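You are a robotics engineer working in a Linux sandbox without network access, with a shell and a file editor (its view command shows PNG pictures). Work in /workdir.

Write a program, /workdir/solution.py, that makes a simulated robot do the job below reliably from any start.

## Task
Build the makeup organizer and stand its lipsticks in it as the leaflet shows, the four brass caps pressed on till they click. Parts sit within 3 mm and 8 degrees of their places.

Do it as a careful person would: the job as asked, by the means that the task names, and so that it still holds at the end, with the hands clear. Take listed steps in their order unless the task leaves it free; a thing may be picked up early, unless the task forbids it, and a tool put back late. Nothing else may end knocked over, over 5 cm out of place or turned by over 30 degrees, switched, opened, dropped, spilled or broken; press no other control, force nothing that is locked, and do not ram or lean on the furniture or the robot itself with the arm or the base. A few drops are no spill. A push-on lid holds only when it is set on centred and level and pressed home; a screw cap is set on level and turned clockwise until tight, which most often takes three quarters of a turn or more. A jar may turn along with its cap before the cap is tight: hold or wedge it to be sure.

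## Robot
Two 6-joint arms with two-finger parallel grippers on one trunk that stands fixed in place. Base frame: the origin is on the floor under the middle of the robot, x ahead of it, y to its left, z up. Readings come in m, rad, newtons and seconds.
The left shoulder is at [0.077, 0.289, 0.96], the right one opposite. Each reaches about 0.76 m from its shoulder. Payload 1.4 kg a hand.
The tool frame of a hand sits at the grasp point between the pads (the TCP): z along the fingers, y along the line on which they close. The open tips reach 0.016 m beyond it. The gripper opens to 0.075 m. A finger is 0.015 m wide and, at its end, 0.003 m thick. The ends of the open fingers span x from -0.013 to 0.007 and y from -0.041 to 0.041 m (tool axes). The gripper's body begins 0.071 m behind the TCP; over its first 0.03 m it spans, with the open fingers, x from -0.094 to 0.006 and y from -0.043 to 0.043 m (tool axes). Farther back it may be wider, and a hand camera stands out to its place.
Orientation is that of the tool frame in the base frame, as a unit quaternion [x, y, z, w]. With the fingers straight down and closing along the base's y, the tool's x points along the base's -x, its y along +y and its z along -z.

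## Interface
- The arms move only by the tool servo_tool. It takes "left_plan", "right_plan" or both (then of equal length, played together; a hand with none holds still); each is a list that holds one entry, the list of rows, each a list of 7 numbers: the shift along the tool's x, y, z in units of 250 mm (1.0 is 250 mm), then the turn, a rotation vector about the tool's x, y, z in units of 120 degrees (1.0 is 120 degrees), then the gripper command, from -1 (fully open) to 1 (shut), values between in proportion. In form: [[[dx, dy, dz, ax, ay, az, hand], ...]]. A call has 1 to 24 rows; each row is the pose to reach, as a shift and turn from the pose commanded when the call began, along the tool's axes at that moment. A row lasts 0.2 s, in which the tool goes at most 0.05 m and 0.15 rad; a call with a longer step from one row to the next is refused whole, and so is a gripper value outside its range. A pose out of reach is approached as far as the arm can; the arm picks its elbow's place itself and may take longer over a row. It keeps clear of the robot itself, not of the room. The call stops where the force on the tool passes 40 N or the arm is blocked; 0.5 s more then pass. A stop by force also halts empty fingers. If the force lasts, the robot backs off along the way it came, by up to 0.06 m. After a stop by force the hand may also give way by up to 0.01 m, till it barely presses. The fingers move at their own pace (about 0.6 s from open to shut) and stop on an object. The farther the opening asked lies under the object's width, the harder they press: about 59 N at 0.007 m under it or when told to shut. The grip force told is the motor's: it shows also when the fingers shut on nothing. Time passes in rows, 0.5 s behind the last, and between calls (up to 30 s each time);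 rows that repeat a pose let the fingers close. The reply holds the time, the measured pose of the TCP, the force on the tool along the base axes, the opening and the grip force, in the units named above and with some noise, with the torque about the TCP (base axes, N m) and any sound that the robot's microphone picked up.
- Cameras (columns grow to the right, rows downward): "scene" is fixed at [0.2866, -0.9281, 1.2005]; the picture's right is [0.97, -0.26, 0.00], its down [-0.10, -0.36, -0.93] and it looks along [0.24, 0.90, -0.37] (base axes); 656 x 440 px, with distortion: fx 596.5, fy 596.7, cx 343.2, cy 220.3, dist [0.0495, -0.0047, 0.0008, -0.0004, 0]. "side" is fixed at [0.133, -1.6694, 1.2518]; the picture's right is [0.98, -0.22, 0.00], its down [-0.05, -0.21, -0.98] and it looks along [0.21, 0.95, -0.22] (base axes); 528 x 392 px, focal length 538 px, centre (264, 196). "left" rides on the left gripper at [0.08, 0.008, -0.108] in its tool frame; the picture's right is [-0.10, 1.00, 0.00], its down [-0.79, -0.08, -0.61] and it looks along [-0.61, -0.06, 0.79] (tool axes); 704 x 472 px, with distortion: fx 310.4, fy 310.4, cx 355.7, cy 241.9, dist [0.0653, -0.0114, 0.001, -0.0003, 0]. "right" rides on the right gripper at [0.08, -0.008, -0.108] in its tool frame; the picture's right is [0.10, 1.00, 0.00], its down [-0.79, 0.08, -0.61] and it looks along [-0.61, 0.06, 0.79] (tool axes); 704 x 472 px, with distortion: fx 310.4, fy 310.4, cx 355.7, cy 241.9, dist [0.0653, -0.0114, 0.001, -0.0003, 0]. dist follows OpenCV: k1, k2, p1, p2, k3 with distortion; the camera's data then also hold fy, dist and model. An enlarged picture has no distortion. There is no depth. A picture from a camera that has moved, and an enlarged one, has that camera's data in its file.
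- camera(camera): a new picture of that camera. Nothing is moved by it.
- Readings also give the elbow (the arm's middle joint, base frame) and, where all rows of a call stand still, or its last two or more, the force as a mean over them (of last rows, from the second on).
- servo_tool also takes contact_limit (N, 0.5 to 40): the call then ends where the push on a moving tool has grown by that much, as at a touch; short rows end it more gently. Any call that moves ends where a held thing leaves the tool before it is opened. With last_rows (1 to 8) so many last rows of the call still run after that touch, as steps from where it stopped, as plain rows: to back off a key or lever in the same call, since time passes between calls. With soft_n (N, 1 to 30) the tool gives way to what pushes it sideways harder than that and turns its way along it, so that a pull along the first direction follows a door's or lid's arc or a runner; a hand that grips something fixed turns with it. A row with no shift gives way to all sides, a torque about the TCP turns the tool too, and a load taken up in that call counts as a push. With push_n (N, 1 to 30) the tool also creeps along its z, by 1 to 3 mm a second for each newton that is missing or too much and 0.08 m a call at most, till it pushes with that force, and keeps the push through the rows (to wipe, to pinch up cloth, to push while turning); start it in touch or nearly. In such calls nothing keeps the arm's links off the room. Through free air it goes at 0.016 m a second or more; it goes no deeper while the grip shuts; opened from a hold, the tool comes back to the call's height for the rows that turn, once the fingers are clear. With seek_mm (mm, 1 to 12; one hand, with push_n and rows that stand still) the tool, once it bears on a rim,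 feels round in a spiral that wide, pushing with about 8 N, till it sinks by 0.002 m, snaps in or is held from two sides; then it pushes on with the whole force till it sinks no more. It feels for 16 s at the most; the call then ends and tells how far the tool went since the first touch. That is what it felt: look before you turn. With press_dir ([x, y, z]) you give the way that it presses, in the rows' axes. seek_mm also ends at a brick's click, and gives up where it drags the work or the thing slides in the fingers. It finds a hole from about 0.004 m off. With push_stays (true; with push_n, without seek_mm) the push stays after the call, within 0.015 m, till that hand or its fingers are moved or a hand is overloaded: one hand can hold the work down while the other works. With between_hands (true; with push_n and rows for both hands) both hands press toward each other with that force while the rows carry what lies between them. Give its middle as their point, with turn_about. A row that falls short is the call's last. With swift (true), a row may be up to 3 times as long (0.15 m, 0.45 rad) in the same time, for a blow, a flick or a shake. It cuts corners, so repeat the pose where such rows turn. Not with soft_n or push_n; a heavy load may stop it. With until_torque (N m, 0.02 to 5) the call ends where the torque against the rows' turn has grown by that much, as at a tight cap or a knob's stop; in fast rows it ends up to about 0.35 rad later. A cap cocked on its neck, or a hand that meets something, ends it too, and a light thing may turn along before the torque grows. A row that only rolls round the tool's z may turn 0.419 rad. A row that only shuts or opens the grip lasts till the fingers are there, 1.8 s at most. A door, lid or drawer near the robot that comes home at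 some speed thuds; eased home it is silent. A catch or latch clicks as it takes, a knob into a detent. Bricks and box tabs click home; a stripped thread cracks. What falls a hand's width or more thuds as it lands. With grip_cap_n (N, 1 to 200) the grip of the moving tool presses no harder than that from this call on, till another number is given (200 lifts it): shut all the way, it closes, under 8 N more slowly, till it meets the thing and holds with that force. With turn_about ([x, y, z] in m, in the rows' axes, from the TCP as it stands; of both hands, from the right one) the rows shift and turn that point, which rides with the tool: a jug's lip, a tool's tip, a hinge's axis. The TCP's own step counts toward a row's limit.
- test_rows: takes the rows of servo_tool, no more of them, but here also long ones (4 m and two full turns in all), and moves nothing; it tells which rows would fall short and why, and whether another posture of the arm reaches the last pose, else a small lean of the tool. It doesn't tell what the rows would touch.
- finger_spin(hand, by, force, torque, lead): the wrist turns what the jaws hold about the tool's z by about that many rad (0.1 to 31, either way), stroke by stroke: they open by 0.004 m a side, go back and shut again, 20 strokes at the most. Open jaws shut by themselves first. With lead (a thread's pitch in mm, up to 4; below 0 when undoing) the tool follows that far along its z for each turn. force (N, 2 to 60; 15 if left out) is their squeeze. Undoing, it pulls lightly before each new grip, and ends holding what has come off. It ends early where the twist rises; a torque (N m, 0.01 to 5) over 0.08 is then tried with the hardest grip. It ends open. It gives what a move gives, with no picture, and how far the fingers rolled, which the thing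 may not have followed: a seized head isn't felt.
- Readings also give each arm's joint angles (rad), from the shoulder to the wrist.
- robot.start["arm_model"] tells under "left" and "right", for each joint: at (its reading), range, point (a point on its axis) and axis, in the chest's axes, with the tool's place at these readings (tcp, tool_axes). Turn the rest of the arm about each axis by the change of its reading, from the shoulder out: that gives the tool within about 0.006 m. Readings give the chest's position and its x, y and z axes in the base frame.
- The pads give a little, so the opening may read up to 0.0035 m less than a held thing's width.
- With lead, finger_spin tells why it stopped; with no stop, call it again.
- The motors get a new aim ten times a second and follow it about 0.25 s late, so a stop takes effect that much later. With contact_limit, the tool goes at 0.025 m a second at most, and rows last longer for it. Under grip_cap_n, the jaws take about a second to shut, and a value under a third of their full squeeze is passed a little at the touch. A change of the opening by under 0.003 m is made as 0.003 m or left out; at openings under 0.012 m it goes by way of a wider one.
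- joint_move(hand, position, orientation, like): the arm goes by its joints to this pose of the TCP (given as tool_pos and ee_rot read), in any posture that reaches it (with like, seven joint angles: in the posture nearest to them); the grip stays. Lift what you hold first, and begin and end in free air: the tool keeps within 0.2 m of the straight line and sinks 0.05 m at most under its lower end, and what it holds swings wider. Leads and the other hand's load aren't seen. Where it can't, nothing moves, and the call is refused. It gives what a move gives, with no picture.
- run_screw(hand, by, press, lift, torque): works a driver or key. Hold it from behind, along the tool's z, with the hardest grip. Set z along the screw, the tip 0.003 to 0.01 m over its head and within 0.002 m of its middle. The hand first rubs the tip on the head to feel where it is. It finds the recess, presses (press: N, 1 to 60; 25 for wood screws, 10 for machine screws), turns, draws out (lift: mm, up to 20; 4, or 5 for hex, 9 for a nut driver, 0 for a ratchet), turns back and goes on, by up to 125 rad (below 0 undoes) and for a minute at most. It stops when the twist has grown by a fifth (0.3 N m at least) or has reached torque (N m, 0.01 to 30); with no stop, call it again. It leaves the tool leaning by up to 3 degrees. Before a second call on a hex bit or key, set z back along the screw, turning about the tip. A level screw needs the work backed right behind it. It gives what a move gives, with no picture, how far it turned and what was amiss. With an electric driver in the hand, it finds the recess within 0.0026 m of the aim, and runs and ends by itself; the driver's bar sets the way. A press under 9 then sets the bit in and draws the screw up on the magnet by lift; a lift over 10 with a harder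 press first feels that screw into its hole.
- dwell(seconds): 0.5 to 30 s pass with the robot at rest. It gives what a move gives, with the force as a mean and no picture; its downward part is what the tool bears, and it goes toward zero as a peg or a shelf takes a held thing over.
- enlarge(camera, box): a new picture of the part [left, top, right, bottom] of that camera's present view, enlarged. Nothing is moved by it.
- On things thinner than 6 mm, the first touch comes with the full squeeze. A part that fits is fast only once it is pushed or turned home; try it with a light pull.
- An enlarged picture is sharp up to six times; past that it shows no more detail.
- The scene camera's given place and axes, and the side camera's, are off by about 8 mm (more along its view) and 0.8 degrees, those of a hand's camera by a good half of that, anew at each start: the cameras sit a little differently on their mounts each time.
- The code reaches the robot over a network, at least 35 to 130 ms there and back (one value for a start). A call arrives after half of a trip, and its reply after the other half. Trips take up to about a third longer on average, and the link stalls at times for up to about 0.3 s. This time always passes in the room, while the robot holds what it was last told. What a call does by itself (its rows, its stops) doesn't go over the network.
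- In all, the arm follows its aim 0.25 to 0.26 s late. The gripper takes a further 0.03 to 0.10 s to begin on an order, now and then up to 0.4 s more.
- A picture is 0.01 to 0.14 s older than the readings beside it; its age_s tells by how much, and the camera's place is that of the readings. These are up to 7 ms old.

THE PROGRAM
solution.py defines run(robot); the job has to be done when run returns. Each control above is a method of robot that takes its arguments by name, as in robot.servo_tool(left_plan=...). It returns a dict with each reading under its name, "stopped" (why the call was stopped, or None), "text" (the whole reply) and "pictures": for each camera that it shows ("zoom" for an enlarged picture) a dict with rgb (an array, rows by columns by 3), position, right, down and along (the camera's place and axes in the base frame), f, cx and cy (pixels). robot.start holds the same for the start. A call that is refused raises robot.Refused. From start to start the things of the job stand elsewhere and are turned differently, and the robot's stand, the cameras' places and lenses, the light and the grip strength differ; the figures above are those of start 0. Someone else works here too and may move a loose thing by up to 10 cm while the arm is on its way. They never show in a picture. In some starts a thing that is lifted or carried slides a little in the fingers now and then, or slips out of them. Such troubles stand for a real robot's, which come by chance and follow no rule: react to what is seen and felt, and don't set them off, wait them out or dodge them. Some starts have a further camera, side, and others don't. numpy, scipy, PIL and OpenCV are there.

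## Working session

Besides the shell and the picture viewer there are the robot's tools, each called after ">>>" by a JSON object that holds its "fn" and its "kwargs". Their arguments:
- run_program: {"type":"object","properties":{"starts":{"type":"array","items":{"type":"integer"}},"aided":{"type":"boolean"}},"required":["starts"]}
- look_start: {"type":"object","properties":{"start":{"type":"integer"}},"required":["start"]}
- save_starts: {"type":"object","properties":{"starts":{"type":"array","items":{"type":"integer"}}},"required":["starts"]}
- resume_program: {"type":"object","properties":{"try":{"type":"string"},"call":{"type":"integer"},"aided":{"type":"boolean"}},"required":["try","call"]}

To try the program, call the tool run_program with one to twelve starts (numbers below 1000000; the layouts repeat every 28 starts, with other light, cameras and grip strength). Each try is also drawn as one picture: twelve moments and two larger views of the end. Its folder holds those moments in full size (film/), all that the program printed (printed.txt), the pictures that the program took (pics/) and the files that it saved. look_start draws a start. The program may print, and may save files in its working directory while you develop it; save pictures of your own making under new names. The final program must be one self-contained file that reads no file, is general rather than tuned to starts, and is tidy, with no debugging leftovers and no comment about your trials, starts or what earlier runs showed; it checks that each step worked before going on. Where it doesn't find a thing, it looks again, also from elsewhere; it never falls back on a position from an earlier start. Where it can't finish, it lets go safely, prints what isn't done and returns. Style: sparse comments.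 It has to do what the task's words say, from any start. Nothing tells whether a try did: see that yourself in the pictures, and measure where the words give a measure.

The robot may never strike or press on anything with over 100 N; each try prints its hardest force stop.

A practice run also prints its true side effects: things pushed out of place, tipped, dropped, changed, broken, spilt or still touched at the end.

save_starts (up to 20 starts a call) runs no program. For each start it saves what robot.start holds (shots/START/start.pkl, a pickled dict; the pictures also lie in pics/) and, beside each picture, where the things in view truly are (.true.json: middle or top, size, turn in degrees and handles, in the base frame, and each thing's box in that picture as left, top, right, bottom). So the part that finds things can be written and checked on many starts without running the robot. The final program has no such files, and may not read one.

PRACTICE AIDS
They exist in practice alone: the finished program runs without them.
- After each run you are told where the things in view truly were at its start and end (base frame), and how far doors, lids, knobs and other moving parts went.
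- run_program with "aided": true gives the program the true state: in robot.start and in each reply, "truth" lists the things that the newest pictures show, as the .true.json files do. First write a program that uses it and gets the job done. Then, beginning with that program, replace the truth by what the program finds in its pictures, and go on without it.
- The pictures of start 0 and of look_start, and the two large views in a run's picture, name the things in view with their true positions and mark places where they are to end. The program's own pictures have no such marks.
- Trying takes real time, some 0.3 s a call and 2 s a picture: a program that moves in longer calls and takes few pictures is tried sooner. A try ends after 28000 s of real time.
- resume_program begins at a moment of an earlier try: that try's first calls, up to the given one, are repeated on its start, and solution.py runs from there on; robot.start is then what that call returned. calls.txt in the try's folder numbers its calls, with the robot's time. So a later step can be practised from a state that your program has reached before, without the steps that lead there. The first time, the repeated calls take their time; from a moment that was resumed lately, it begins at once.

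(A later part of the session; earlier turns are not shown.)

```bash
cd /workdir; cat dev/src/g_work.py
```

```text
# ---------------------------------------------------------------- the work

SURVEY = [(.33, .14, .98, -10, 0), (.5, .14, .98, -15, 18), (.5, .46, .98, 15, 18), (.33, .46, .98, 10, 0)]
SECOND_LOOKS = [(.58, .3, .99, 0, 35), (.52, .02, 1., -35, 33), (.5, .56, .98, 35, 25), (.42, .3, .94, 0, 5),
                (.38, .02, .96, -45, 10), (.6, .16, 1.02, -5, 42), (.3, .6, .97, 45, 5), (.27, .3, .95, 0, 0)]
HOMES = [(.06 + .29 * np.cos(a * DEG), .3 + .29 * np.sin(a * DEG), 1.01, a, 12) for a in (40, 60, 80, 100)]
STIRRED = {WALL: (0, 0, 0, 0, 1, 0), SHORT: (0, 0, 0, 0, 0, 2), **dict.fromkeys(LIPSTICKS, (1, 1, 0, .3, .3, 0))}
IN_HAND, PLATE_IN_HAND = np.array([[1, .15, 1, .5, 2, .5], [.7, .1, .7, .15, 1.2, .15]])
NUDGES = 6
DRAWER_PLAY = (.5, 8, .1, .1, .1, .6)
FRONT, ABOVE = np.array([[0, -.6, .8], [0, -.2, .98]])


def station(arm, x, y, z, yaw, tilt):
    return tool_pose([x, y * arm.side, z], yaw * arm.side, tilt)


class Builder(Planner):
    def __init__(self, robot):
        super().__init__(robot)
        self.clicked, self.drags = set(), Counter()
        self.move, self.tries, self.sought = None, Counter(), set()
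        self.inspected, self.given_up = False, set()
        self.homes = [self.choose_home(arm) for arm in self.arms]

    def choose_home(self, arm):
        """The resting pose in which the arm hides least of the table from the scene camera."""
        X = np.stack(np.meshgrid(np.linspace(.38, .6, 8), np.linspace(-.25, .3, 16), TABLE + .08), -1).reshape(-1, 3)
        homes, eye = [station(arm, *home) for home in HOMES], self.fixed[0].pose()[:3, 3]
        return min(homes, key=lambda T: hidden(eye, X, [(None, *s, .01) for s in hand(T, OPEN)], arm.balls(arm.solve(T)[0])).sum())

    def go(self, arm, T):
        q, room = arm.solve(T)
        if room < -.06:
            raise Trouble(f'out of the {arm.name} arm\'s reach')
        if arm.lost:
            arm.take_command()
        arm.glide(self.route(arm, q), .7 if arm.held else 1)

    def retire(self, *arms):
        for arm in arms:
            home = self.homes[self.arms.index(arm)]
            if not arm.held and np.linalg.norm(arm.tool.pose()[:3, 3] - home[:3, 3]) > .05:
                self.go(arm, home)

    def other(self, arm):
        return self.arms[arm is self.arms[0]]

    def missing(self):
        return [b for b in self.bodies if b.parent is None and (not b.known or b.credit < 2) and b is not self.leaflet]

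    def search(self, stations, enough=True):
        """Looks over the table from one place after another, till each thing has been seen twice."""
        for arm in self.arms:
            for place in stations:
                if enough and not self.missing():
                    return
                self.retire(self.other(arm))
                arm.opening = OPEN * (arm.aligned < 2)
                try:
                    self.go(arm, station(arm, *place))
                except Trouble as trouble:
                    log('   ', trouble)
                    continue
                self.scan(arm.camera)

    def survey(self):
        self.search(SURVEY, False)
        self.retire(*self.arms)
        self.scan(self.fixed[0])
        for camera in self.fixed[1:]:
            self.look(camera)
        self.find_leaflet()
        for k in range(0, len(SECOND_LOOKS), 2):
            log('missing', [(b.name, b.known) for b in self.missing()])
            self.search(SECOND_LOOKS[k:k + 2])
            for body in self.missing():
                if k and body.shape is CAP:
                    body.known = False
        self.rack_home = self.racks[1].pose()

    def confirm(self, arm, body, points=None):
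        for _ in range(2):
            if body in self.look(arm.camera, points)[1]:
                return
            points = None
        raise Trouble(f'the {body.name} is not where it was')

    def follow(self, arm, body, points=None):
        """Checks that the part is still held, and sees how it lies in the fingers. Gives the view, if it shows that."""
        if not self.move.holding():
            raise Trouble(f'the {body.name} has slipped out')
        view, seen = self.look(arm.camera, points)
        if body in seen:
            return view
        if points is not None:
            return self.follow(arm, body)

    def approach(self, arm, body, T, opening, rise):
        """Brings the open fingers to the pose T on the body."""
        self.retire(self.other(arm))
        arm.opening, planned = opening, body.pose() @ T
        self.go(arm, lifted(body.pose() @ T, rise))
        for _ in range(2):
            self.confirm(arm, body)
            change = twist(inv(planned) @ body.pose() @ T)
            if np.linalg.norm(change[:3]) > .012 or np.linalg.norm(change[3:]) > 7 * DEG and len(body.shape.boxes):
                raise Trouble(f'the {body.name} has moved')
            arm.line(lifted(body.pose() @ T, rise - .025))
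        arm.settle(lifted(body.pose() @ T, rise - .025), PAD, 2.5 * MM)
        arm.line(body.pose() @ T, pace=.2)
        return arm.settle(body.pose() @ T, PAD, 1.5 * MM)

    def pinch(self, move):
        arm, body, grips, rack, self.move = move.arm, move.body, move.grips, self.racks[1], move
        miss = self.approach(arm, body, move.T, move.opening, grips.rise[move.row])
        self.seen, reply = [], arm.grip(0, grips.squeeze)
        log('took', body.name, 'miss %.1f gap %.1f' % (miss / MM, arm.gap / MM), reply[arm.name + '_grasp_force'])
        if body.parent is rack:
            held, skewed = body.pose() @ move.T @ inv(move.G), abs(heading(move.T @ inv(move.G))) / DEG
            rack.shift(inv(rack.pose()) @ level(held) @ inv(level(body.pose())) @ rack.pose())
            body.shift(inv(body.pose()) @ held)
            rack.blur(ON_TABLE * (1 + skewed / 6))
            body.blur([skewed / 8, 0, 0, 0, 0, 0])
        if not move.holding():
            arm.grip(move.opening)
            raise Trouble(f'the fingers missed the {body.name}')

    def take(self, move):
        arm, body, G = move.arm, move.body, move.G_put
        self.pinch(move)
        self.done.discard(body)
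        body.shift(move.G @ inv(G))
        if body.parent in self.racks:
            move.origin = Seat(body.parent, level(body.local), 9.3, (8, 8, .5, 8, 8, 3), clear=24)
        else:
            move.origin = self.seats[body] if body.parent else Seat(None, body.local.copy(), clear=24)
        body.attach(arm.tool)
        slip = PLATE_IN_HAND if body.shape in PLATES else IN_HAND
        body.blur([.7, 3, .7, 3, slip[4] * .8, 3], G)
        fixed = [1, 3, 5] if len(body.shape.boxes) else [1, 3]
        H = adjoint(inv(G)) @ body.relative(arm.tool)[1]
        self.belief.observe(H[fixed], -twist(body.local @ G)[fixed], ((slip + .4) * np.repeat([MM, DEG], 3))[fixed])
        arm.held, arm.weight, body.play = body, move.grips.weight, (6 * slip, G)
        log('   in hand', twist(body.local @ G) / np.repeat([MM, DEG], 3))
        up = body.pose()[:3, 2] * max(.03, move.origin.mouth + .012) if move.origin.parent else EZ * .03
        arm.line(pose(up) @ arm.tool.pose(), pace=.2, strict=False)
        body.blur(slip, G)
        self.follow(arm, body)
        log('   in hand', twist(body.local @ G) / np.repeat([MM, DEG], 3))

    def offset(self, body, seat):
        """Shift and turn of the body from its seat, in the seat's axes."""
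        T = inv(seat.pose()) @ body.pose()
        return twist(inv(seat.axes) @ (T if len(body.shape.boxes) else T @ spin(-heading(T))) @ seat.axes)

    def cross_check(self, camera, body, points, first):
        """Refines the body's pose with a picture from another side; True if that agrees with the first view."""
        saved = self.belief.save()
        view, seen = self.look(camera, points)
        if body in seen or self.refit(view, body, .36) and (not first or Fit(first, [body], self.blockers).run(.42)):
            log('   cross', camera.name, body in seen)
            return True
        self.belief.restore(saved)
        return False

    def second_view(self, body, points, first=None):
        """Cross-checks with the fixed cameras to which the points show."""
        def shown(camera):
            others, balls = self.blockers()
            inside = (abs(camera.plain.project(apply(inv(camera.pose()), points)) / camera.plain.c - 1) < .9).all(1)
            return (inside > hidden(camera.pose()[:3, 3], points, [o for o in others if o[0] is not body], balls)).mean()

        cameras = sorted(self.fixed, key=lambda c: -shown(c) - .2 * (c is self.fixed[0]))
        return any(self.cross_check(camera, body, points, first) for camera in cameras if shown(camera) > .2)

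    def helper_view(self, arm, body, points, first):
        """Cross-checks with the other hand's camera, from the side of the fingers."""
        helper, sides = self.other(arm), unit(np.outer([1, -1], arm.tool.pose()[:3, 1]) + .8 * EZ)
        for _, T in itertools.islice(self.viewpoints(body, body.pose()[:3, 3] + EZ * 3 * MM, sides), 2):
            if self.visit(helper, T) and self.cross_check(helper.camera, body, points, first):
                break
        self.retire(helper)

    def visit(self, arm, T):
        """Takes the open hand to a viewpoint, if there is a route."""
        self.retire(self.other(arm))
        arm.opening = OPEN
        try:
            self.go(arm, T)
        except Trouble as trouble:
            log('   ', trouble)
            return False
        return True

    def keep_in_sight(self, arm, body):
        """Makes sure that the base or the deck has not gone from its place."""
        for camera in (arm.camera, *self.fixed):
            if {body, body.parent} & set(self.seen):
                return
            view, seen = self.look(camera)
            if not {body, body.parent} & set(seen) and self.gone(view, body) and not self.refit(view, self.base, .36):
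                raise Trouble(f'the {body.name} is not where it was')

    def line_up(self, fitting):
        """Brings the held part before its seat by sight."""
        arm, body, seat = fitting.arm, fitting.body, fitting.seat
        for k in range(3):
            arm.line(fitting.tool(fitting.aim), pace=.2, strict=False)
            if seat.parent:
                body.blur(body.play[0] / (3 if fitting.attempt and not k else 15), body.play[1])
                low = body.shape.hull * [1, 1, .5]
                points = np.vstack([apply(body.pose(), low), apply(seat.poses()[-1], low * 1.2)])
                first = self.follow(arm, body, points)
                log('   watch', self.offset(body, seat) / np.repeat([MM, DEG], 3), 'sd', body.spread(seat.parent))
                sure = self.second_view(body, points, first)
                if not k and (fitting.attempt or not sure and body.shape in PLATES):
                    log('   fixed', self.offset(body, seat) / np.repeat([MM, DEG], 3), 'sd', body.spread(seat.parent))
                    self.helper_view(arm, body, points, first)
                log('   scene', self.offset(body, seat) / np.repeat([MM, DEG], 3), 'sd', body.spread(seat.parent))
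            if length((fitting.state() - fitting.aim)[:2]) < (2.5 + 2 * k) * MM:
                break
        arm.settle(fitting.tool(fitting.aim), fitting.foot, .8 * MM, 3)

    def insert(self, arm, body, seat):
        for attempt in range(4):
            fitting = Fitting(arm, body, seat, attempt)
            self.line_up(fitting)
            if fitting.run():
                return
            self.base.blur(ON_TABLE * 1.5)
        raise Trouble(f'the {body.name} did not go in')

    def press(self, arm, cap, seat):
        """Pushes the held cap down its rod, harder and harder, till it clicks."""
        for force in (4, 7, 10, 13, 16, 20, 24):
            if 'snap' in self.sounds or 'click' in self.sounds:
                return self.clicked.add(cap)
            try:
                arm.play([arm.solve(seat.pose() @ inv(cap.local))[0]] * (6 if arm.lost else 3), -EZ * force, cap.local[:3, 3], free=False)
            except Stopped as stop:
                log('   ', stop)
            log('   press', force, self.offset(cap, seat) / np.repeat([MM, DEG], 3), self.sounds)
        raise Trouble('the cap did not click')

    def let_go(self, move):
        """Opens the fingers as far as there is room, and leaves the part to come to rest in its seat."""
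        arm, body, seat, grips = move.arm, move.body, move.seat, move.grips
        arm.relax()
        gaps = np.minimum(grips.release[move.row] + np.arange(4) * 3 * MM, OPEN)
        tools = lifted(arm.tool.pose(), np.repeat([0, .01, .02], len(gaps)))
        room = distances(hand(tools, np.tile(gaps, 3)), self.obstacles(None, [body])[:-1], ROOM).reshape(-1, len(gaps)).min(0)
        arm.held, arm.weight = None, 0.
        body.attach(seat.parent)
        arm.grip(gaps[np.minimum(room, (gaps - grips.width[move.row]) / 2).argmax()])
        miss = twist(inv(seat.poses()[-1]) @ body.pose())
        body.blur([1, 1, 1 + abs(miss[2]) / MM, 2, 2, 2])
        self.belief.observe(body.relative(seat.parent)[1], -miss, seat.play * np.repeat([MM, DEG], 3))
        body.play = (np.array([3, 3, 3, 4, 4, 4]), I4) if seat.parent else LOOSE
        self.base.blur(ON_TABLE * .7)
        for other in self.done:
            other.blur(STIRRED.get(other.shape, 0))
        arm.rise(grips.rise[move.row])

    def carry_out(self, move):
        """Makes the move, or the first of those that clear its way."""
        if move.in_way:
            return self.set_aside(move.in_way, move.body, move.ground())
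        self.take(move)
        self.reserved.pop(move.body, None)
        self.put_down(move)

    def put_down(self, move):
        arm, body, seat = move.arm, move.body, move.seat
        self.go(arm, seat.poses()[0] @ inv(body.local))
        body.blur(body.play[0] / 15, body.play[1])
        self.follow(arm, body)
        if seat.parent:
            self.keep_in_sight(arm, seat.parent)
        self.sounds = ''
        self.tries[body] += 1
        self.insert(arm, body, seat)
        if body.shape is CAP and seat.parent:
            self.press(arm, body, seat)
        self.let_go(move)
        if body not in self.clicked and body not in self.look(arm.camera)[1]:
            self.look_for(body)
        log('placed', body.name, self.offset(body, seat) / np.repeat([MM, DEG], 3))
        for part in self.done | {body}:
            self.check(part)

    def set_aside(self, things, owner, ground):
        """Moves one of the things off the patches of ground that the owner needs."""
        self.reserved[owner], moves = ground, []
        self.waiting.append(owner)
        for body in things:
            try:
                moves.append(self.plan(body, True))
            except Trouble:
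                continue
            if not moves[-1].in_way:
                break
        if not moves:
            raise Trouble(f'no room for the {things[0].name}')
        self.carry_out(moves[-1])

    def push_in(self, drawer):
        """Pushes a drawer home by its knob, with the fingers shut."""
        seat = self.seats[drawer]
        out = self.offset(drawer, seat)[2] / MM
        way = Seat(self.base, seat.T @ mm(0, 0, -1.2), way=[(0, -out - 10, 40), (0, -out - 10, 0), (0, 1, 0)])
        options = [(arm, *self.assess(arm, drawer, way, KNOB_PUSH)) for arm in self.arms]
        arm, cost, in_way = min(options, key=lambda option: option[1].min())
        if not np.isfinite(cost.min()):
            raise Trouble('no way to push the drawer in')
        row = cost.argmin()
        G = KNOB_PUSH.T[row, 0]
        log('push', arm.name, 'tilt %.0f' % (np.arccos(-G[2, 2]) / DEG), 'cost %.1f' % cost.min(), in_way[row, 0])
        if in_way[row, 0]:
            return self.set_aside(in_way[row, 0], drawer, [apply(T @ G, PALM.hull) for T in way.poses()])
        self.move = Move(arm, drawer, row, G, G, 0)
        self.approach(arm, drawer, mm(0, -10, 0) @ G, 0, .04)
        for depth in (-4, min(6 + 2 * self.tries[drawer, 'push'], 14)):
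            arm.line(way.pose() @ mm(0, depth, 0) @ G, pace=.1, push=way.pose()[:3, 1] * .4, point=PAD, free=False, strict=False)
            log('   pushed', twist(inv(way.pose()) @ arm.tool.pose() @ inv(G)) / np.repeat([MM, DEG], 3))
        self.tries[drawer, 'push'] += 1
        left = np.clip(-(inv(way.pose()) @ arm.tool.pose() @ inv(G))[1, 3], 0, out * MM)
        drawer.put(self.base, way.T @ pose(-EY * left), np.multiply(DRAWER_PLAY, [1, .4, 1, 1, 1, 1]))
        drawer.play = DRAWER_PLAY, I4
        self.base.blur(ON_TABLE * 2)
        arm.line(way.pose() @ pose(-EY * (left + .015)) @ G, way.pose() @ pose([0, -left - .02, .045]) @ G, pace=.25, strict=False)
        self.inspect([drawer], KNOB[0], FRONT)
        if drawer not in self.done:
            raise Trouble('the drawer is not shut')

    def inspect(self, parts, spot, side):
        """Looks at a spot on each of the seated parts from about that side of the organizer, and judges them anew."""
        point, unseen = np.mean([apply(b.pose(), spot) for b in parts], 0), set(parts)
        for arm, T in itertools.islice(self.viewpoints(parts[0], point, [self.base.pose()[:3, :3] @ side]), 3):
            if self.visit(arm, T):
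                view, seen = self.look(arm.camera)
                unseen -= set(seen)
                for part in [b for b in unseen if b.shape is not DRAWER and self.gone(view, b)]:
                    self.look_for(part)
                    unseen.remove(part)
                if not unseen & {*self.drawers, *self.lipsticks, *self.shorts}:
                    break
        for part in parts:
            if part not in unseen:
                self.check(part)
            log('   inspected', part.name, part not in unseen, part in self.done, self.offset(part, self.seats[part]) / np.repeat([MM, DEG], 3), part.spread(part.parent))

    def inspect_drawers(self):
        drawers = [b for b in self.drawers if b in self.done - self.given_up]
        for drawer in drawers:
            drawer.blur(np.multiply(DRAWER_PLAY, [1, .5, 1, 1, 1, 1]))
        if drawers:
            self.inspect(drawers, KNOB[0], FRONT)

    def make_site(self, urgent=()):
        """One move toward having the base where the arms can work on it; False if none is needed."""
        move, path = self.plan_site(2 + 3 * self.drags[self.base], urgent) or (None, self.base.pose()[None])
        if not move and len(self.family(self.base)) == 1:
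            return False
        in_way = self.shut_in(path[-1]) + list(move.in_way if move else ())
        if in_way:
            ground = [apply(path, BASE.hull).reshape(-1, 3), apply(path[-1], WORKSPACE)]
            self.set_aside(in_way, self.base, ground + (move.ground() if move else []))
        elif move:
            self.drag(self.base, move, path, 4.5 + .8 * sum(GRIPS[b.shape].weight for b in self.family(self.base)[1:]))
            self.inspect_drawers()
        self.sited = not in_way and not move
        return not self.sited

    def shift_rack(self, wanted):
        """One move toward having the mirror's rack where the wanted thing can be taken; False if none helps."""
        rack = self.racks[1]
        near = np.linalg.norm(wanted.pose()[:2, 3] - rack.pose()[:2, 3]) < .25
        if self.mirror.parent is not rack or not near or self.ease(wanted) < 6.5 + self.drags[rack]:
            return False
        move, path = self.plan_rack(wanted) or (None, None)
        if move and move.in_way:
            swept = apply(path @ inv(rack.pose()) @ self.mirror.pose(), MIRROR.hull * [1, 25, 1])
            self.set_aside(move.in_way, rack, [swept.reshape(-1, 3)] + move.ground())
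        elif move:
            self.drag(rack, move, path, 1)
        return bool(move)

    def drag(self, thing, move, path, force):
        """Slides the base or a rack along the path, by itself or by a part that stands in it."""
        arm = move.arm
        self.pinch(move)
        tool, way = inv(thing.pose()) @ arm.tool.pose(), unit(path[-1, :3, 3] - path[-2, :3, 3])
        thing.attach(arm.tool)
        try:
            arm.line(*path[1:] @ tool, pace=.15, strict=False, push=(way - EZ / 3) * force, point=PAD, free=False)
            log('dragged', thing.name, twist(inv(path[-1]) @ thing.pose()) / np.repeat([MM, DEG], 3))
            if move.body is self.mirror:
                T = self.mirror.pose()
                arm.line(level(T) @ AWAY @ inv(T) @ arm.tool.pose(), pace=.2, strict=False, free=False)
                self.mirror.put(thing, level(self.mirror.local) @ AWAY, IN_SLOT)
            arm.relax()
        finally:
            T = level(thing.pose())
            thing.put(None, lifted(T, path[0, 2, 3] - T[2, 3]), [6, 6, 3, .5, .5, 4])
            for part in self.family(thing)[1:]:
                part.blur(*part.play or [IN_SLOT])
            arm.grip(move.opening)
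            arm.rise(move.grips.rise[move.row])
        self.reserved = {}
        self.drags[thing] += 1
        self.confirm(arm, thing)
        self.look(self.fixed[0])
        log('now at', thing.pose()[:3, 3], heading(thing.pose()) / DEG)

    def check(self, body):
        """Counts a part as done while it is seen in its seat."""
        seat = self.seats[body]
        d, leeway = self.offset(body, seat), np.clip(.25 * (self.tries[body] - 1) + .5 * (body in self.done), 0, .5)
        aside = length(d[:2]) + abs(d[5]) * LEAD_IN.get(body.shape, [0])[0] / 2
        if body.known and body.parent is seat.parent and aside < (2.3 + leeway) * MM and abs(d[2]) < (1.9 + leeway) * MM \
                and abs(d[3:]).max() < (6 + 2 * leeway) * DEG and (body.shape is not CAP or body in self.clicked):
            self.reserved = self.reserved if body in self.done else {}
            self.done.add(body)
            body.play = (np.multiply(STIRRED[body.shape], 3), I4) if body.shape in STIRRED else body.play if body.shape is DRAWER else None
        elif body.shape in (*STIRRED, DRAWER) and body not in self.given_up and not (body.shape is WALL and self.deck in self.done):
            self.done.discard(body)

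    def nudge_rack(self):
        """Pushes the mirror's empty rack a step back toward where it first stood."""
        rack = self.racks[1]
        nudge = self.plan_nudge()
        self.tries[rack] += 1 if nudge else NUDGES
        if not nudge:
            return
        arm, tools, after = nudge[0], *(inv(rack.pose()) @ T for T in nudge[1:])
        self.approach(arm, rack, tools[1], 0, .04)
        arm.line(*rack.pose() @ tools[2:], pace=.12, free=False, strict=False)
        back = between(*rack.pose() @ tools[[3, 1]], [.3, .4])
        log('nudge', arm.name, twist(after)[[0, 1, 5]] / [MM, MM, DEG])
        before = rack.pose()
        rack.shift(after)
        rack.blur(ON_TABLE * 6)
        arm.line(back[0], lifted(back[1], .05), pace=.2, strict=False)
        self.look_for(rack)
        log('nudged', twist(inv(before) @ rack.pose())[[0, 1, 5]] / [MM, MM, DEG], self.astray(rack.pose()))

    def advance(self, todo):
        """One move toward the seats of the parts of a step."""
        if not self.sited and self.deck.parent is None and self.make_site():
            return
        for body in todo:
            if body.shape is DRAWER and body.parent is self.base:
                return self.push_in(body)
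        pairs = [(todo[0], todo[0])]
        if len(todo) > 1:
            take = {b: np.array([self.assess(arm, b)[0].min(1) for arm in self.arms]) for b in todo}
            put = {b: np.array([self.assess(arm, b, self.seats[b])[0].min(1) for arm in self.arms]) for b in todo}
            loose = [b for b in todo if b not in self.family(self.base)]
            pairs = [(a, b) for a in todo for b in todo if a is b or a.shape is b.shape and a in loose and b in loose]
            pairs.sort(key=lambda p: min((take[p[0]] + put[p[1]]).min(), take[p[0]].min() + put[p[1]].min() + 5) - 3 * (p[0] is self.lipsticks[1]))
        if self.shift_rack(pairs[0][0]):
            return
        for body, owner in pairs[:4]:
            self.seats[body], self.seats[owner] = self.seats[owner], self.seats[body]
            try:
                move = self.plan(body)
            except Trouble:
                self.seats[body], self.seats[owner] = self.seats[owner], self.seats[body]
                continue
            return self.carry_out(move)
        if not self.make_site(todo):
            raise Trouble(f'no way to move the {todo[0].name}')

    def look_for(self, body):
        """Looks at the body's last place from several sides, and then all over the table."""
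        gone = not body.known
        for arm, T in itertools.islice(self.viewpoints(body, apply(body.pose(), body.shape.centre * [1, 1, 1.6])), 3):
            if self.visit(arm, T):
                view, seen = self.look(arm.camera)
                gone = not body.known or self.gone(view, body)
                if body in seen or gone and body.parent is None and self.find(view, body):
                    return
        if body.parent and not gone:
            return
        self.lose(body)
        self.search(SURVEY + SECOND_LOOKS)

    def lose(self, body):
        body.attach(None)
        body.play = LOOSE
        self.done.discard(body)
        for b in self.family(body):
            b.known = False

    def unload(self, move):
        """Gets rid of a part that didn't arrive: into its seat after all, back where it was, or down on the spot."""
        arm, body, way = move.arm, move.body, move.seat.poses()
        move.returns += 1
        if np.linalg.norm(body.pose()[:3, 3] - way[-1, :3, 3]) < np.linalg.norm(way[0, :3, 3] - way[-1, :3, 3]):
            arm.line(*way[[len(way) - 3, 0]] @ inv(body.local), pace=.15, strict=False, free=False)
        for camera in (arm.camera, self.fixed[0]):
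            self.scan(camera)
        if move.returns > 4:
            move.seat = Seat(None, lifted(level(body.pose()), TABLE - body.pose()[2, 3]))
            Fitting(arm, body, move.seat, 0).advance(2, MM, -3 * MM)
            return self.let_go(move)
        if move.returns > 1 + (body.shape in PLATES) or not self.base.known:
            move.seat = move.origin
        self.put_down(move)

    def recover(self):
        """Frees the hand after a move that went wrong, and finds out where the part is."""
        move, arm, body = self.move, self.move.arm, self.move.body
        self.failed.append((arm, body, move.row))
        if arm.lost:
            arm.take_command()
        if arm.held and move.holding():
            self.unload(move)
        elif arm.held:
            arm.held, arm.weight = None, 0.
            self.lose(body)
            self.look_for(body)
        elif body not in self.seen:
            self.look_for(body)
        if body in self.seats:
            self.check(body)

    def todo(self):
        return next(filter(None, ([b for b in step if b not in self.done] for step in self.steps)), [])

    def next_move(self):
        """False once nothing is left to do."""
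        lost, todo, rack = {b for b in self.bodies if not b.known and b.parent is None}, self.todo(), self.racks[1]
        self.waiting, self.future, self.ignored = [], [], []
        if self.rack_home is None:
            self.survey()
        elif self.move:
            self.recover()
        elif lost - self.sought or any(not b.known for b in todo + [self.base]):
            self.sought = lost
            self.search(SURVEY + SECOND_LOOKS)
            if any(not b.known for b in self.todo() + [self.base]):
                raise Trouble('a part is not to be found')
        elif todo:
            self.sought, self.inspected = self.sought & lost, False
            self.advance(todo)
        elif rack.known and self.astray(rack.pose()) > .88 and self.tries[rack] < NUDGES:
            self.nudge_rack()
        elif not self.inspected:
            self.inspect_drawers()
            self.inspect([*self.lipsticks, *self.shorts, self.long, self.cup, self.mirror], EZ * .04, ABOVE)
            self.inspected = True
        else:
            return False
        self.move = None
        return True

    def work(self):
        """Makes move after move, as long as they lead somewhere."""
        stalled = most = 0
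        while stalled < 60:
            try:
                if not self.next_move():
                    return
                checkpoint(self)
                stalled += 1
            except Exception as trouble:
                print('Trouble:', trouble)
                log('TROUBLE', trouble, '' if isinstance(trouble, Trouble) else __import__('traceback').format_exc())
                stalled, self.reserved = stalled + 4, {}
            if len(self.done) > most:
                stalled, most = 0, len(self.done)
            if stalled > 28 and not self.move:
                # A part that stands in its seat, but not well enough, is left so.
                seated = {b for b in self.todo() if b.parent is self.seats[b].parent and b.shape not in (WALL, DECK)}
                if not seated:
                    return
                log('GIVE UP', [b.name for b in seated])
                self.given_up |= seated
                self.done |= seated
                stalled = 0

    def finish(self):
        """Sets down whatever is still held, clears the hands and tells what isn't done."""
        for arm in self.arms:
            try:
                if arm.held:
                    self.move.returns = 9
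                    self.recover()
                self.retire(arm)
            except Exception as trouble:
                print('Trouble:', trouble)
        left = [b.name for b in self.seats if b not in self.done - self.given_up]
        print('Not done: ' + ', '.join(left) if left else 'The organizer is built.')
        if self.rack_home is not None and self.astray(self.racks[1].pose()) > 1:
            print("Not done: the mirror's rack is not back in its place.")
```

```bash
cd /workdir; cat dev/src/f_plan.py | head -330
```

```text
# ---------------------------------------------------------------- grasps, routes and places to set things down

PAD = np.array([-1, 0, 8]) * MM
TILTS = (-40, -28, -15, 0, 10, 20, 28, 35, 42, 47, 51, 54, 57, 61, 65, 70, 75)
SKEWS = np.array([(a * side, lean) for a in range(0, 57, 8) for side in (1, -1) for lean in (0, 9.5, -9.5)][3:]) * DEG
SITES = np.reshape(np.meshgrid(np.arange(.4, .57, .02), np.arange(-.18, .25, .02), np.arange(0, 360, 10) * DEG), (3, -1)).T
HAULS = np.array([[spin(min(k / 3, 1) * angle * DEG) @ mm(0, max(k / 3 - 1, 0) * shift, 0)
                   for angle in range(-48, 49, 12) for shift in range(-150, 151, 25)] for k in range(7)])
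AWAY = turn(EX * -9 * DEG)
RUNWAY = Shape('table', [(-100, 100, -205, -65, 0, 100)], pitch=50.)
WORKSPACE = np.vstack([RUNWAY.hull, BASE.hull * [1.2, 1.4, 1]])
BULGES = np.array([(-44, 0, -166), (80, 0, -115)]) * MM
ROOM = 15 * MM
RACK_MIDDLE, RACK_GYRATION = mm(20, 0, 0), 50 * MM


def distances(moving, things, cap):
    """Least distance, up to cap, of each thing from the moving shapes at each of their poses."""
    centres, radii = np.array([apply(T, A.centre) for A, T in moving]), np.array([[A.radius] for A, _ in moving])
    D = np.full((len(things), centres.shape[1]), cap)
    for row, (_, B, TB) in zip(D, things):
        back = inv(TB)
        for (A, TA), near in zip(moving, B.outside(apply(back, centres)) < radii + cap):
            near = np.flatnonzero(near)
            if len(near):
                T, margin = back @ TA[near], (A is PALM) * (-.6 if B is TABLETOP else 3) * MM
                for P, Q, T in ((A, B, T), (B, A, inv(T))):
                    X = (T[:, :3].reshape(-1, 4) @ np.c_[P.cloud, np.ones(len(P.cloud))].T).reshape(len(T), 3, -1)
                    rough = np.maximum(abs(X - Q.centre[:, None]) - (Q.high - Q.centre)[:, None], 0)
                    rough = np.einsum('ijk,ijk->ik', rough, rough)
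                    i, j = np.nonzero(rough < cap ** 2)
                    np.minimum.at(row, near[i], np.maximum(Q.distance(X[i, :, j]), np.sqrt(rough[i, j])) - margin)
    return D


class Grips:
    """Tool poses on a part: a row for each way to hold it, a column for each turn under which the part looks the same.

    A pinch gives x, y, the height of the fingertips, the bearing of the tool's tilt, the width and a cost.
    """

    def __init__(self, shape, turns, squeeze, weight, pinches):
        def tool(x, y, z, yaw, tilt):
            z = z + 8 * (abs(np.cos(tilt * DEG)) + abs(np.sin(tilt * DEG)))
            return tool_pose(np.stack(np.broadcast_arrays(x, y, z), -1) * MM, yaw, tilt) @ pose(-PAD)

        # The last tilt of each pinch is the one at which the hand just clears the table.
        steep = np.arange(45, 90.)
        dip = -apply(tool(0, 0, 0, 0, steep), PALM.hull)[..., 2].min(1) / MM
        x, y, z, yaw, width, cost, tilt = np.transpose([(*p, tilt) for p in pinches for tilt in (*TILTS, np.interp(p[2] - 1, dip, steep))])
        T, width = tool(x, y, z, yaw, tilt), width * MM
        free = distances(hand(T, width + 8 * MM), [(None, shape, I4)], 3 * MM)[0] > 1.5 * MM
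        self.T, self.width = spin(np.arange(turns) * 2 * np.pi / turns) @ T[free, None], width[free]
        self.cost = (cost + ((tilt - 12) / 42) ** 2)[free]
        self.opening, self.release = np.minimum(self.width + 17 * MM, OPEN), np.maximum(self.width + 8 * MM, 12.5 * MM)
        self.squeeze, self.weight, self.rise = squeeze, weight, (shape.high[2] - apply(T, PAD)[free, 2]).clip(0, .02) + .03


def both_ways(x, y, z, yaw, width, cost):
    return [(x, y, z, yaw + half, width, cost) for half in (0, 180)]


def pokes():
    """Tool poses in which the shut fingers touch a low block along y at the origin."""
    yaw, tilt, roll = np.reshape(np.meshgrid(np.arange(0, 360, 15), (15, 30, 42, 49, 53, 57), np.arange(-90, 91, 45) * DEG), (3, -1))
    T = tool_pose(np.zeros(3), yaw, tilt) @ spin(roll)
    T = T[T[:, 1, 2] > -.45]
    tips = apply(T, np.array(list(itertools.product((7, -9), (3, -3), (16, 8)))) * MM)
    T[:, 2, 3] = 6 * MM - tips[..., 2].min(1)
    T[:, :2, 3] = -tips[np.arange(len(T)), np.where(tips[..., 2] + T[:, 2:3, 3] < 15 * MM, tips[..., 1], -1).argmax(1), :2]
    return T


GRIPS = {
    BASE: Grips(BASE, 1, 200, 0, [p for x in (0, -40, 40, -75, 75) for p in both_ways(x, 60.25, 19, 0, 6.5, abs(x) / 60)]),
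    WALL: Grips(WALL, 2, 200, .35, [(0, y, 36, 90, 8, abs(y) / 80) for y in (0, -20, 20, -36)]),
    DECK: Grips(DECK, 1, 200, 2.3, [p for pinch in (
        (.55, -14, 12, 90, 6.9, 0), (-24, 15.45, 12, 0, 4.1, .2), (-24, -43.45, 12, 0, 4.1, .8), (-60, 15.45, 12, 0, 4.1, 2),
        (-84.55, -14, 12, 90, 6.9, 2.5), (0, 46, 10.5, 0, 16.2, 1), (55, 46, 10.5, 0, 16.2, 2.5), (-55, 46, 10.5, 0, 16.2, 2.5),
        (-70, 15.45, 14, 0, 4.1, 3))
        for p in both_ways(*pinch)]),
    CAP: Grips(CAP, 24, 200, .1, [(0, 0, 3, 0, 14, 0), (-2, 0, 5.7, 0, 14, 3)]),
    DRAWER: Grips(DRAWER, 1, 200, .7, [p for s in (1, -1) for p in both_ways(43.6 * s, -26, 28, 90, 2.8, .2)
                                      + both_ways(24 * s, -45.1, 28, 0, 2.8, .2) + both_ways(43.6 * s, 8, 28, 90, 2.8, .3)]
                  + both_ways(0, 60.3, 28, 0, 2.8, .3)),
    LONG: Grips(LONG, 2, 200, .1, [(x, 0, 23, 0, 3, abs(x) / 80) for x in (0, -28, 28)]),
    SHORT: Grips(SHORT, 2, 200, .05, [(0, y, 24, 90, 3, 0) for y in (-15, 15)]),
    CUP: Grips(CUP, 24, 18, .6, [(0, 0, 53, 0, 50, 0), (-4, 0, 59, 0, 50, 3)]),
    MIRROR: Grips(MIRROR, 1, 200, 1.2, [p for x in (0, -25, 25, -48, 48) for p in both_ways(x, 0, 90, 0, 5, abs(x) / 60)]),
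}
GRIPS.update({shape: Grips(shape, 24, 25, .25, [(0, 0, 58, 0, 20, 0), (-5, 0, 60, 0, 20, 4), (-6, 0, 63, 0, 20, 7)]) for shape in LIPSTICKS})
KNOB_PUSH = Grips(DRAWER, 1, 30, 0, [(0, -78, 12, 90 + a, 0, abs(np.sin(a * DEG))) for a in range(0, 360, 30)])
KNOB_PUSH.T[:, 0, 1, 3] += distances(hand(KNOB_PUSH.T[:, 0], 0 * KNOB_PUSH.width), [(None, DRAWER, I4)], .02)[0]
KNOB_PUSH.release = KNOB_PUSH.width
POKES = pokes()


class Seat:
    """Where a part is to end, and its play there. It goes in against the z of the axes: it may catch from the mouth on,
    and is let go short of the end. The way lists its offsets as it comes. All in mm and degrees."""

    def __init__(self, parent, T, mouth=0, play=(30, 30, .2, .2, .2, 30), short=0, clear=0, axes=I4, way=None):
        self.parent, self.T, self.mouth, self.play, self.short, self.axes = parent, T, mouth * MM, play, short * MM, axes
        way = pose(np.array(way or [(0, 0, max(mouth, clear) + 16), (0, 0, short)]) * MM)
        self.way = np.concatenate([between(a, b, [0, .5]) for a, b in zip(way, way[1:])] + [way[-1:]])

    def pose(self):
        return (self.parent.pose() if self.parent else I4) @ self.T

    def poses(self):
        return pose(self.way[:, :3, 3] @ self.pose()[:3, :3].T) @ self.pose()


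class Move:
    """A planned move. T is the tool in the part's frame as the fingers begin to close, G once they hold it."""

    def __init__(self, arm, body, row, T, G, opening, seat=None, in_way=()):
        self.arm, self.body, self.row, self.T, self.G, self.opening = arm, body, row, T, G, opening
        self.seat, self.in_way, self.grips, self.G_put = seat, in_way, GRIPS[body.shape], G
        self.origin, self.returns = None, 0

    def holding(self):
        width = self.grips.width[self.row]
        return max(width - 4.5 * MM, .6 * MM) < self.arm.gap < width + 3 * MM

    def ground(self):
        """The patches of the table over which the hand and the part come low."""
        way = self.seat.poses()
        patches = [np.vstack([apply(T, shape.hull) for shape, T in hand(tool, OPEN)])
                   for tool in (self.body.pose() @ self.T, *way[[0, -1]] @ self.G_put)]
        patches = [P[P[:, 2] < TABLE + .11] for P in patches + [apply(way, self.body.shape.hull).reshape(-1, 3)]]
        return [P for P in patches if len(P)]


class Planner(Scene):
    def __init__(self, robot):
        super().__init__(robot)
        base, deck = self.base, self.deck
        self.steps = [self.walls, [deck], self.caps, self.drawers, [self.long], self.shorts, [self.cup, self.mirror], self.lipsticks]
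        self.seats = dict(zip(sum(self.steps, []), [
            *(Seat(base, mm(x, 0, 8), 6, (.5, .5, 1.5, 1.5, 4, .5), clear=24) for x in GROOVES),
            Seat(base, mm(0, 0, 64), 16, (.5, .5, .4, .3, .3, .3)),
            *(Seat(base, mm(x, y, 72), 8, (.3, .3, .3, .5, .5, 30)) for x, y in RODS),
            *(Seat(base, mm(x, -5.4, 15.2), 122, (1, 10, .5, 1, .5, 1.5), 56, axes=turn(EX * 90 * DEG),
                   way=[(0, -140, 14), (0, -128, 0), (0, -56, 0)]) for x in (50, -50)),
            Seat(deck, mm(-42, -14, 8), 22, (.3, .3, .3, 1, .3, .3)),
            *(Seat(deck, mm(-42 + x, -14, 8), 34, (.3, .3, .3, .5, 1, 5)) for x in (14.4, -14.4)),
            Seat(deck, mm(58, -12, 8), 9.6, (.5, .5, .3, .5, .5, 30)), Seat(deck, mm(0, 46, 8), 16, (.5, .3, .3, 1.5, .3, .3)),
            *(Seat(deck, mm(-42 + x, -28.4, 8), 34, (4, 4, .2, .3, .3, 30), way=[(0, -28, 56), (0, 0, 46), (0, 0, 0)])
              for x in (-28.9, 0, 28.9))]))
        self.reserved, self.waiting, self.future, self.jobs, self.workloads = {}, [], [], [], np.full(len(SITES) + 1, np.nan)
        self.rack_home, self.sited, self.failed, self.ignored, self.done = None, False, [], [], set()

    def obstacles(self, arm=None, skip=()):
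        things = [(b, b.shape, b.pose()) for b in self.bodies if b.known and b not in (*skip, *self.ignored)]
        for other in self.arms if arm else ():
            if other is not arm:
                things += [(other, shape, T) for shape, T in other.solids(other.q, other.gap)]
        things += [(None, SHOULDER, pose(other.shoulder)) for other in self.arms]
        return things + self.future + [(None, PEDESTAL, I4), ('table', TABLETOP, I4)]

    def movable(self, body):
        """Whether a thing in the way can be set aside."""
        free = body in self.lipsticks + [self.cup] and not self.done.issuperset(self.shorts)
        small = body in self.caps + self.drawers + self.lipsticks + [self.cup]
        return small and (free or body.parent is None) and body not in self.waiting

    def effort(self, arm, T, exact=False):
        """Joint angles for the tool poses, and a cost that grows toward the arm's limits."""
        pieces = np.array_split(T.reshape(-1, 4, 4), T.size // 200000 + 1)
        q, room = (np.concatenate(x) for x in zip(*(arm.solve(piece, 2 * exact) for piece in pieces)))
        q, room = q.reshape(*T.shape[:-2], 6), room.reshape(T.shape[:-2])
        room = np.minimum(room, 6 * (PEDESTAL.outside(apply(T, BULGES)).min(-1) - .055))
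        return q, np.where(room > -.048 * (q[..., 2] < STRETCHED), .1 / (room.clip(0) + .04) - 150 * room.clip(None, 0), np.inf)

    def holds(self, body):
        """Tool poses on the body before and after closing, openings and costs, by grasp and variant.

        The plates in the mirror's rack face the robot, where a wrist can't line up with them. The fingers close askew
        on these, which turns the rack and leans the plate in its slot.
        """
        grips = GRIPS[body.shape]
        if body.parent is not self.racks[1]:
            return grips.T, grips.T, np.outer(grips.opening, np.ones(grips.T.shape[1])), grips.cost[:, None] / 2
        G, (angle, lean) = np.repeat(grips.T, len(SKEWS), 1), np.tile(SKEWS, (grips.T.shape[1], 1)).T
        upright, pinch = inv(body.pose()) @ level(body.pose()), pose(apply(G, PAD) * EX)
        T = upright @ pinch @ spin(angle) @ inv(pinch) @ turn(np.outer(lean, EX)) @ G
        opening = grips.opening[:, None] + .03 * abs(np.tan(angle)) + 2 * abs(apply(T, PAD)[..., 1])
        cost = grips.cost[:, None] / 2 + abs(angle) + 2 * abs(lean)
        return T, G, np.minimum(opening, OPEN), np.where(opening < OPEN + 6 * MM, cost, np.inf)

    def conflicts(self, D, things, near):
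        """Cost of each column of distances, and the things that are in the way."""
        hit = D < np.array([[1.2 * MM if t[0] in near else 12 * MM if t[0] in (self.leaflet, None) else 5 * MM] for t in things])
        price = np.array([[2.5 if self.movable(t[0]) else np.inf] for t in things])
        tight = np.array([[t[0] in self.lipsticks + self.walls] for t in things]) * (1 - D / (5 * MM)).clip(0) * 2
        return np.where(hit, price, .5 * (1 - D / ROOM) ** 3 + tight).sum(0), [[t[0] for t, h in zip(things, c) if h] for c in hit.T]

    def unseen(self, point, eyes, body):
        """From which of the eyes something other than the body hides the point."""
        things = [(b, b.shape, b.pose(), 0) for b in self.bodies if b.known and b is not body]
        things += [(None, *solid, 0) for arm in self.arms if arm.held for solid in hand(arm.tool.pose(), arm.gap)]
        return hidden(point, eyes, things, np.reshape([arm.balls(arm.q) for arm in self.arms if arm.held], (-1, 3)))

    def assess(self, arm, body, seat=None, grips=None):
        """For each grasp, the cost of taking the body where it is, or of bringing it to the seat, and what is in the way."""
        grips = grips or GRIPS[body.shape]
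        if seat:
            way, T, gaps, cost = seat.poses(), grips.T, np.outer(grips.release, np.ones(grips.T.shape[1])), grips.cost[:, None] / 2
        else:
            way, (T, G, gaps, cost) = lifted(body.pose(), [.03, .015, 0]), self.holds(body)
        cost = cost + np.array([[self.failed.count((arm, body, row))] for row in range(len(T))])
        T = way[:, None, None] @ T
        q, effort = self.effort(arm, np.concatenate([T, [lifted(T[-1], grips.rise[:, None])]]), True)
        cost = cost + effort.max(0)
        things = self.obstacles(None, self.family(body) if seat else [body])
        near = self.family(self.base) + self.family(body.parent or body) * (not seat) + ['table']
        order, found, in_way = np.argsort(cost), np.full_like(cost, np.inf), {}
        for batch in np.split(order[:, :40], [2, 6, 16], 1):
            i, j = np.nonzero(np.take_along_axis(cost, batch, 1) < found.min(1, keepdims=True) - .4)
            j = batch[i, j]
            if not len(i):
                break
            D = distances(arm.solids(q[:, i, j].reshape(-1, 6), np.tile(gaps[i, j], len(q))), things, ROOM)
            D = D.reshape(len(things), len(q), -1).min(1)
            if seat:
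                mouth = apply(seat.pose() @ seat.axes, EZ * (seat.mouth + 3 * MM))
                cost[i, j] += 2.5 * self.unseen(mouth, (T[-1, i, j] @ arm.mount)[:, :3, 3] + mouth - way[-1, :3, 3], body)
                part = distances([(body.shape, way)], things, ROOM).min(1, keepdims=True)
                D = np.minimum(D, np.where([[t[0] in near] for t in things], ROOM, part))
            elif body.parent is self.racks[1]:
                swing, rack = level(T[-1, i, j] @ inv(G[i, j])) @ inv(level(way[-1])), self.family(body.parent)
                swept = distances([(b.shape, swing @ b.pose()) for b in rack if b.known], things, ROOM) + 3 * MM
                closed = distances(hand(inv(swing) @ T[-1, i, j], grips.width[i]), things, ROOM)
                D = np.minimum(D, np.where([[t[0] in rack] for t in things], closed, np.where([[t[0] == 'table'] for t in things], ROOM, swept)))
            extra, hits = self.conflicts(D, things, near)
            found[i, j] = cost[i, j] + extra
            in_way.update(zip(zip(i, j), hits))
        return found, in_way

    def free_ground(self, body, patches=(), lanes=()):
        """Distance of each cell of the table from its edge and the patches, and from that and the movable things too."""
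        taken = np.array([~self.table_mask()] * 2, np.uint8)
        outlines = [(self.movable(b), apply(b.pose(), b.shape.hull)) for b in self.bodies if b.known and b not in self.family(body)]
        for soft, P in outlines + [(False, P) for P in patches] + [(True, P) for P in lanes]:
            for layer in taken[int(soft):]:
                cv2.fillConvexPoly(layer, cv2.convexHull(cells(P)), 1)
        return [(cv2.distanceTransform(1 - layer, cv2.DIST_L2, 5) - 1) * CELL for layer in taken]

    def elbow_room(self, maps, shape, T):
        """The least value of each map under the shape at each pose."""
        ground = np.linspace(shape.low, shape.high, int(shape.radius / .012) + 2)
        least = np.full((len(maps), *T.shape[:-2]), np.inf)
        for x in ground[:, 0]:
            u = cells(apply(T, np.array([(x, y, shape.centre[2]) for y in ground[:, 1]])))
            least = np.minimum(least, [chart[u[..., 1], u[..., 0]].min(-1) for chart in maps])
        return least

    def parks(self, body):
        """Poses at which the body could be set down, and their costs."""
        grips = GRIPS[body.shape]
        yaws = np.arange(0, 360, 30) * DEG if grips.T.shape[1] < 3 else [0]
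        x, y, yaw = np.reshape(np.meshgrid(np.arange(.3, .69, .025), np.arange(-.65, .7, .025), yaws), (3, -1))
        T = pose(np.c_[x, y, np.full(len(x), TABLE)]) @ spin(yaw)
        patches = sum((own for b, own in self.reserved.items() if b is not body), [apply(self.base.pose(), WORKSPACE)])
        patches += [apply(b.pose(), b.shape.hull * [1.3, 20, 1]) for b in [self.mirror] if b.parent is self.racks[1]]
        lanes = []
        for b in self.bodies:
            if b.known and b is not body and b in self.seats and b.parent is None:
                p = b.pose()[:3, 3]
                out = (p - self.arms[int(p[1] < 0)].shoulder) * [1, 1, 0]
                lanes.append(np.array([p, p - unit(out) * np.clip(np.linalg.norm(out) - .42, 0, .2)]))
        hard, soft = self.elbow_room(self.free_ground(body, patches, lanes), body.shape, T)
        cost = np.where(hard > .012, 2.5 * (soft < .012) + (1 - np.minimum(soft / .07, 1)) ** 2 * 1.5, np.inf)
        cost += np.linalg.norm(T[:, :3, 3] - body.pose()[:3, 3], axis=1) + RANDOM.uniform(0, .1, len(T))
        order = np.argsort(cost)[:np.isfinite(cost).sum()]
        order = order[np.sort(np.unique(np.c_[x // .05, y // .05, yaw][order], axis=0, return_index=True)[1])][:900]
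        return T[order], cost[order]

    def plan(self, body, aside=False):
        """The next move of the body toward its seat, by way of the table if need be; or one that sets it aside."""
        grips, seat = GRIPS[body.shape], self.seats[body]
        take = [self.assess(arm, body) for arm in self.arms]
        put = [self.assess(arm, body, seat) for arm in self.arms]
        if body is self.long and body.parent is self.mirror.parent is self.racks[1]:
            outlook = np.tile(self.mirror_outlook(), 2)
            take = [(cost + outlook, in_way) for cost, in_way in take]
        first, last = (np.array([cost.min(1) for cost, _ in table]) for table in (take, put))
        best = np.inf if aside else (first + last).min()
        if best > 4.5 and body.shape not in PLATES:
            places, price = self.parks(body)
            lowest = np.min([apply(T, shape.hull)[..., 2].min(-1) for shape, T in hand(grips.T[:, 0], grips.opening)], 0)
            C = np.array([self.effort(arm, places[:, None, None] @ grips.T)[1].min(2) for arm in self.arms]).swapaxes(0, 1)
            C, exact, onward = C + np.where(lowest > -.3 * MM, grips.cost / 2, np.inf), {}, np.minimum(last, 4) if aside else last
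            for _ in range(12 * bool(len(places))):
                ahead, left = onward, np.full(len(places), np.inf)
                for _ in range(3):
                    left = np.minimum(left, (C + ahead).min((1, 2)) + price + 2)
                    ahead = (C + left[:, None, None]).min(0)
                totals = (C + first).min((1, 2)) + left
                k = totals.argmin()
                if totals[k] >= best or k in exact:
                    break
                park = Seat(None, places[k], clear=14)
                self.future = self.built_before(body) * self.sited
                exact[k] = park, [self.assess(arm, body, park) for arm in self.arms]
                self.future = []
                refined = np.array([cost.min(1) for cost, _ in exact[k][1]])
                alike = (abs(places - places[k]).max((1, 2)) < .03) & [m not in exact for m in range(len(places))]
                C[alike], C[k] = np.maximum(C[alike], np.minimum(refined, C[alike] + 1)), refined
            for k in exact:
                if (C[k] + first).min() + left[k] < best:
                    (seat, put), best, last = exact[k], (C[k] + first).min() + left[k], C[k]
        if not np.isfinite(best):
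            raise Trouble(f'no way to move the {body.name}')
        a, row = np.unravel_index((first + last).argmin(), first.shape)
        i, j = take[a][0][row].argmin(), put[a][0][row].argmin()
        move = Move(self.arms[a], body, row, *(x[row, i] for x in self.holds(body)[:3]), seat, take[a][1][row, i] + put[a][1][row, j])
        move.G_put = grips.T[row, j]
        log('plan', body.name, self.arms[a].name, 'row', row, 'tilt %.0f' % (np.arccos(-grips.T[row, 0, 2, 2]) / DEG), 'skew %.0f %.0f' % tuple(twist(move.T @ inv(move.G))[[5, 3]] / DEG), 'cost %.1f %.1f %.1f' % (first[a, row], last[a, row], best), 'seat' if seat.parent else 'park %s %.0f' % (seat.T[:2, 3], heading(seat.T) / DEG), [b.name for b in move.in_way])
        return move

    def mirror_outlook(self):
        """For each skew with which the long divider may be taken, a guess at the cost of then fitting the mirror."""
        mirror, pivot, angles = self.mirror, level(self.long.pose()), np.unique(SKEWS[:, 0])
        T, _, _, cost = self.holds(mirror)
        T = (pivot @ spin(angles) @ inv(pivot) @ mirror.pose())[:, None, None] @ T
        costs = [(self.effort(arm, T)[1] + cost).min(2) + self.assess(arm, mirror, self.seats[mirror])[0].min(1) for arm in self.arms]
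```

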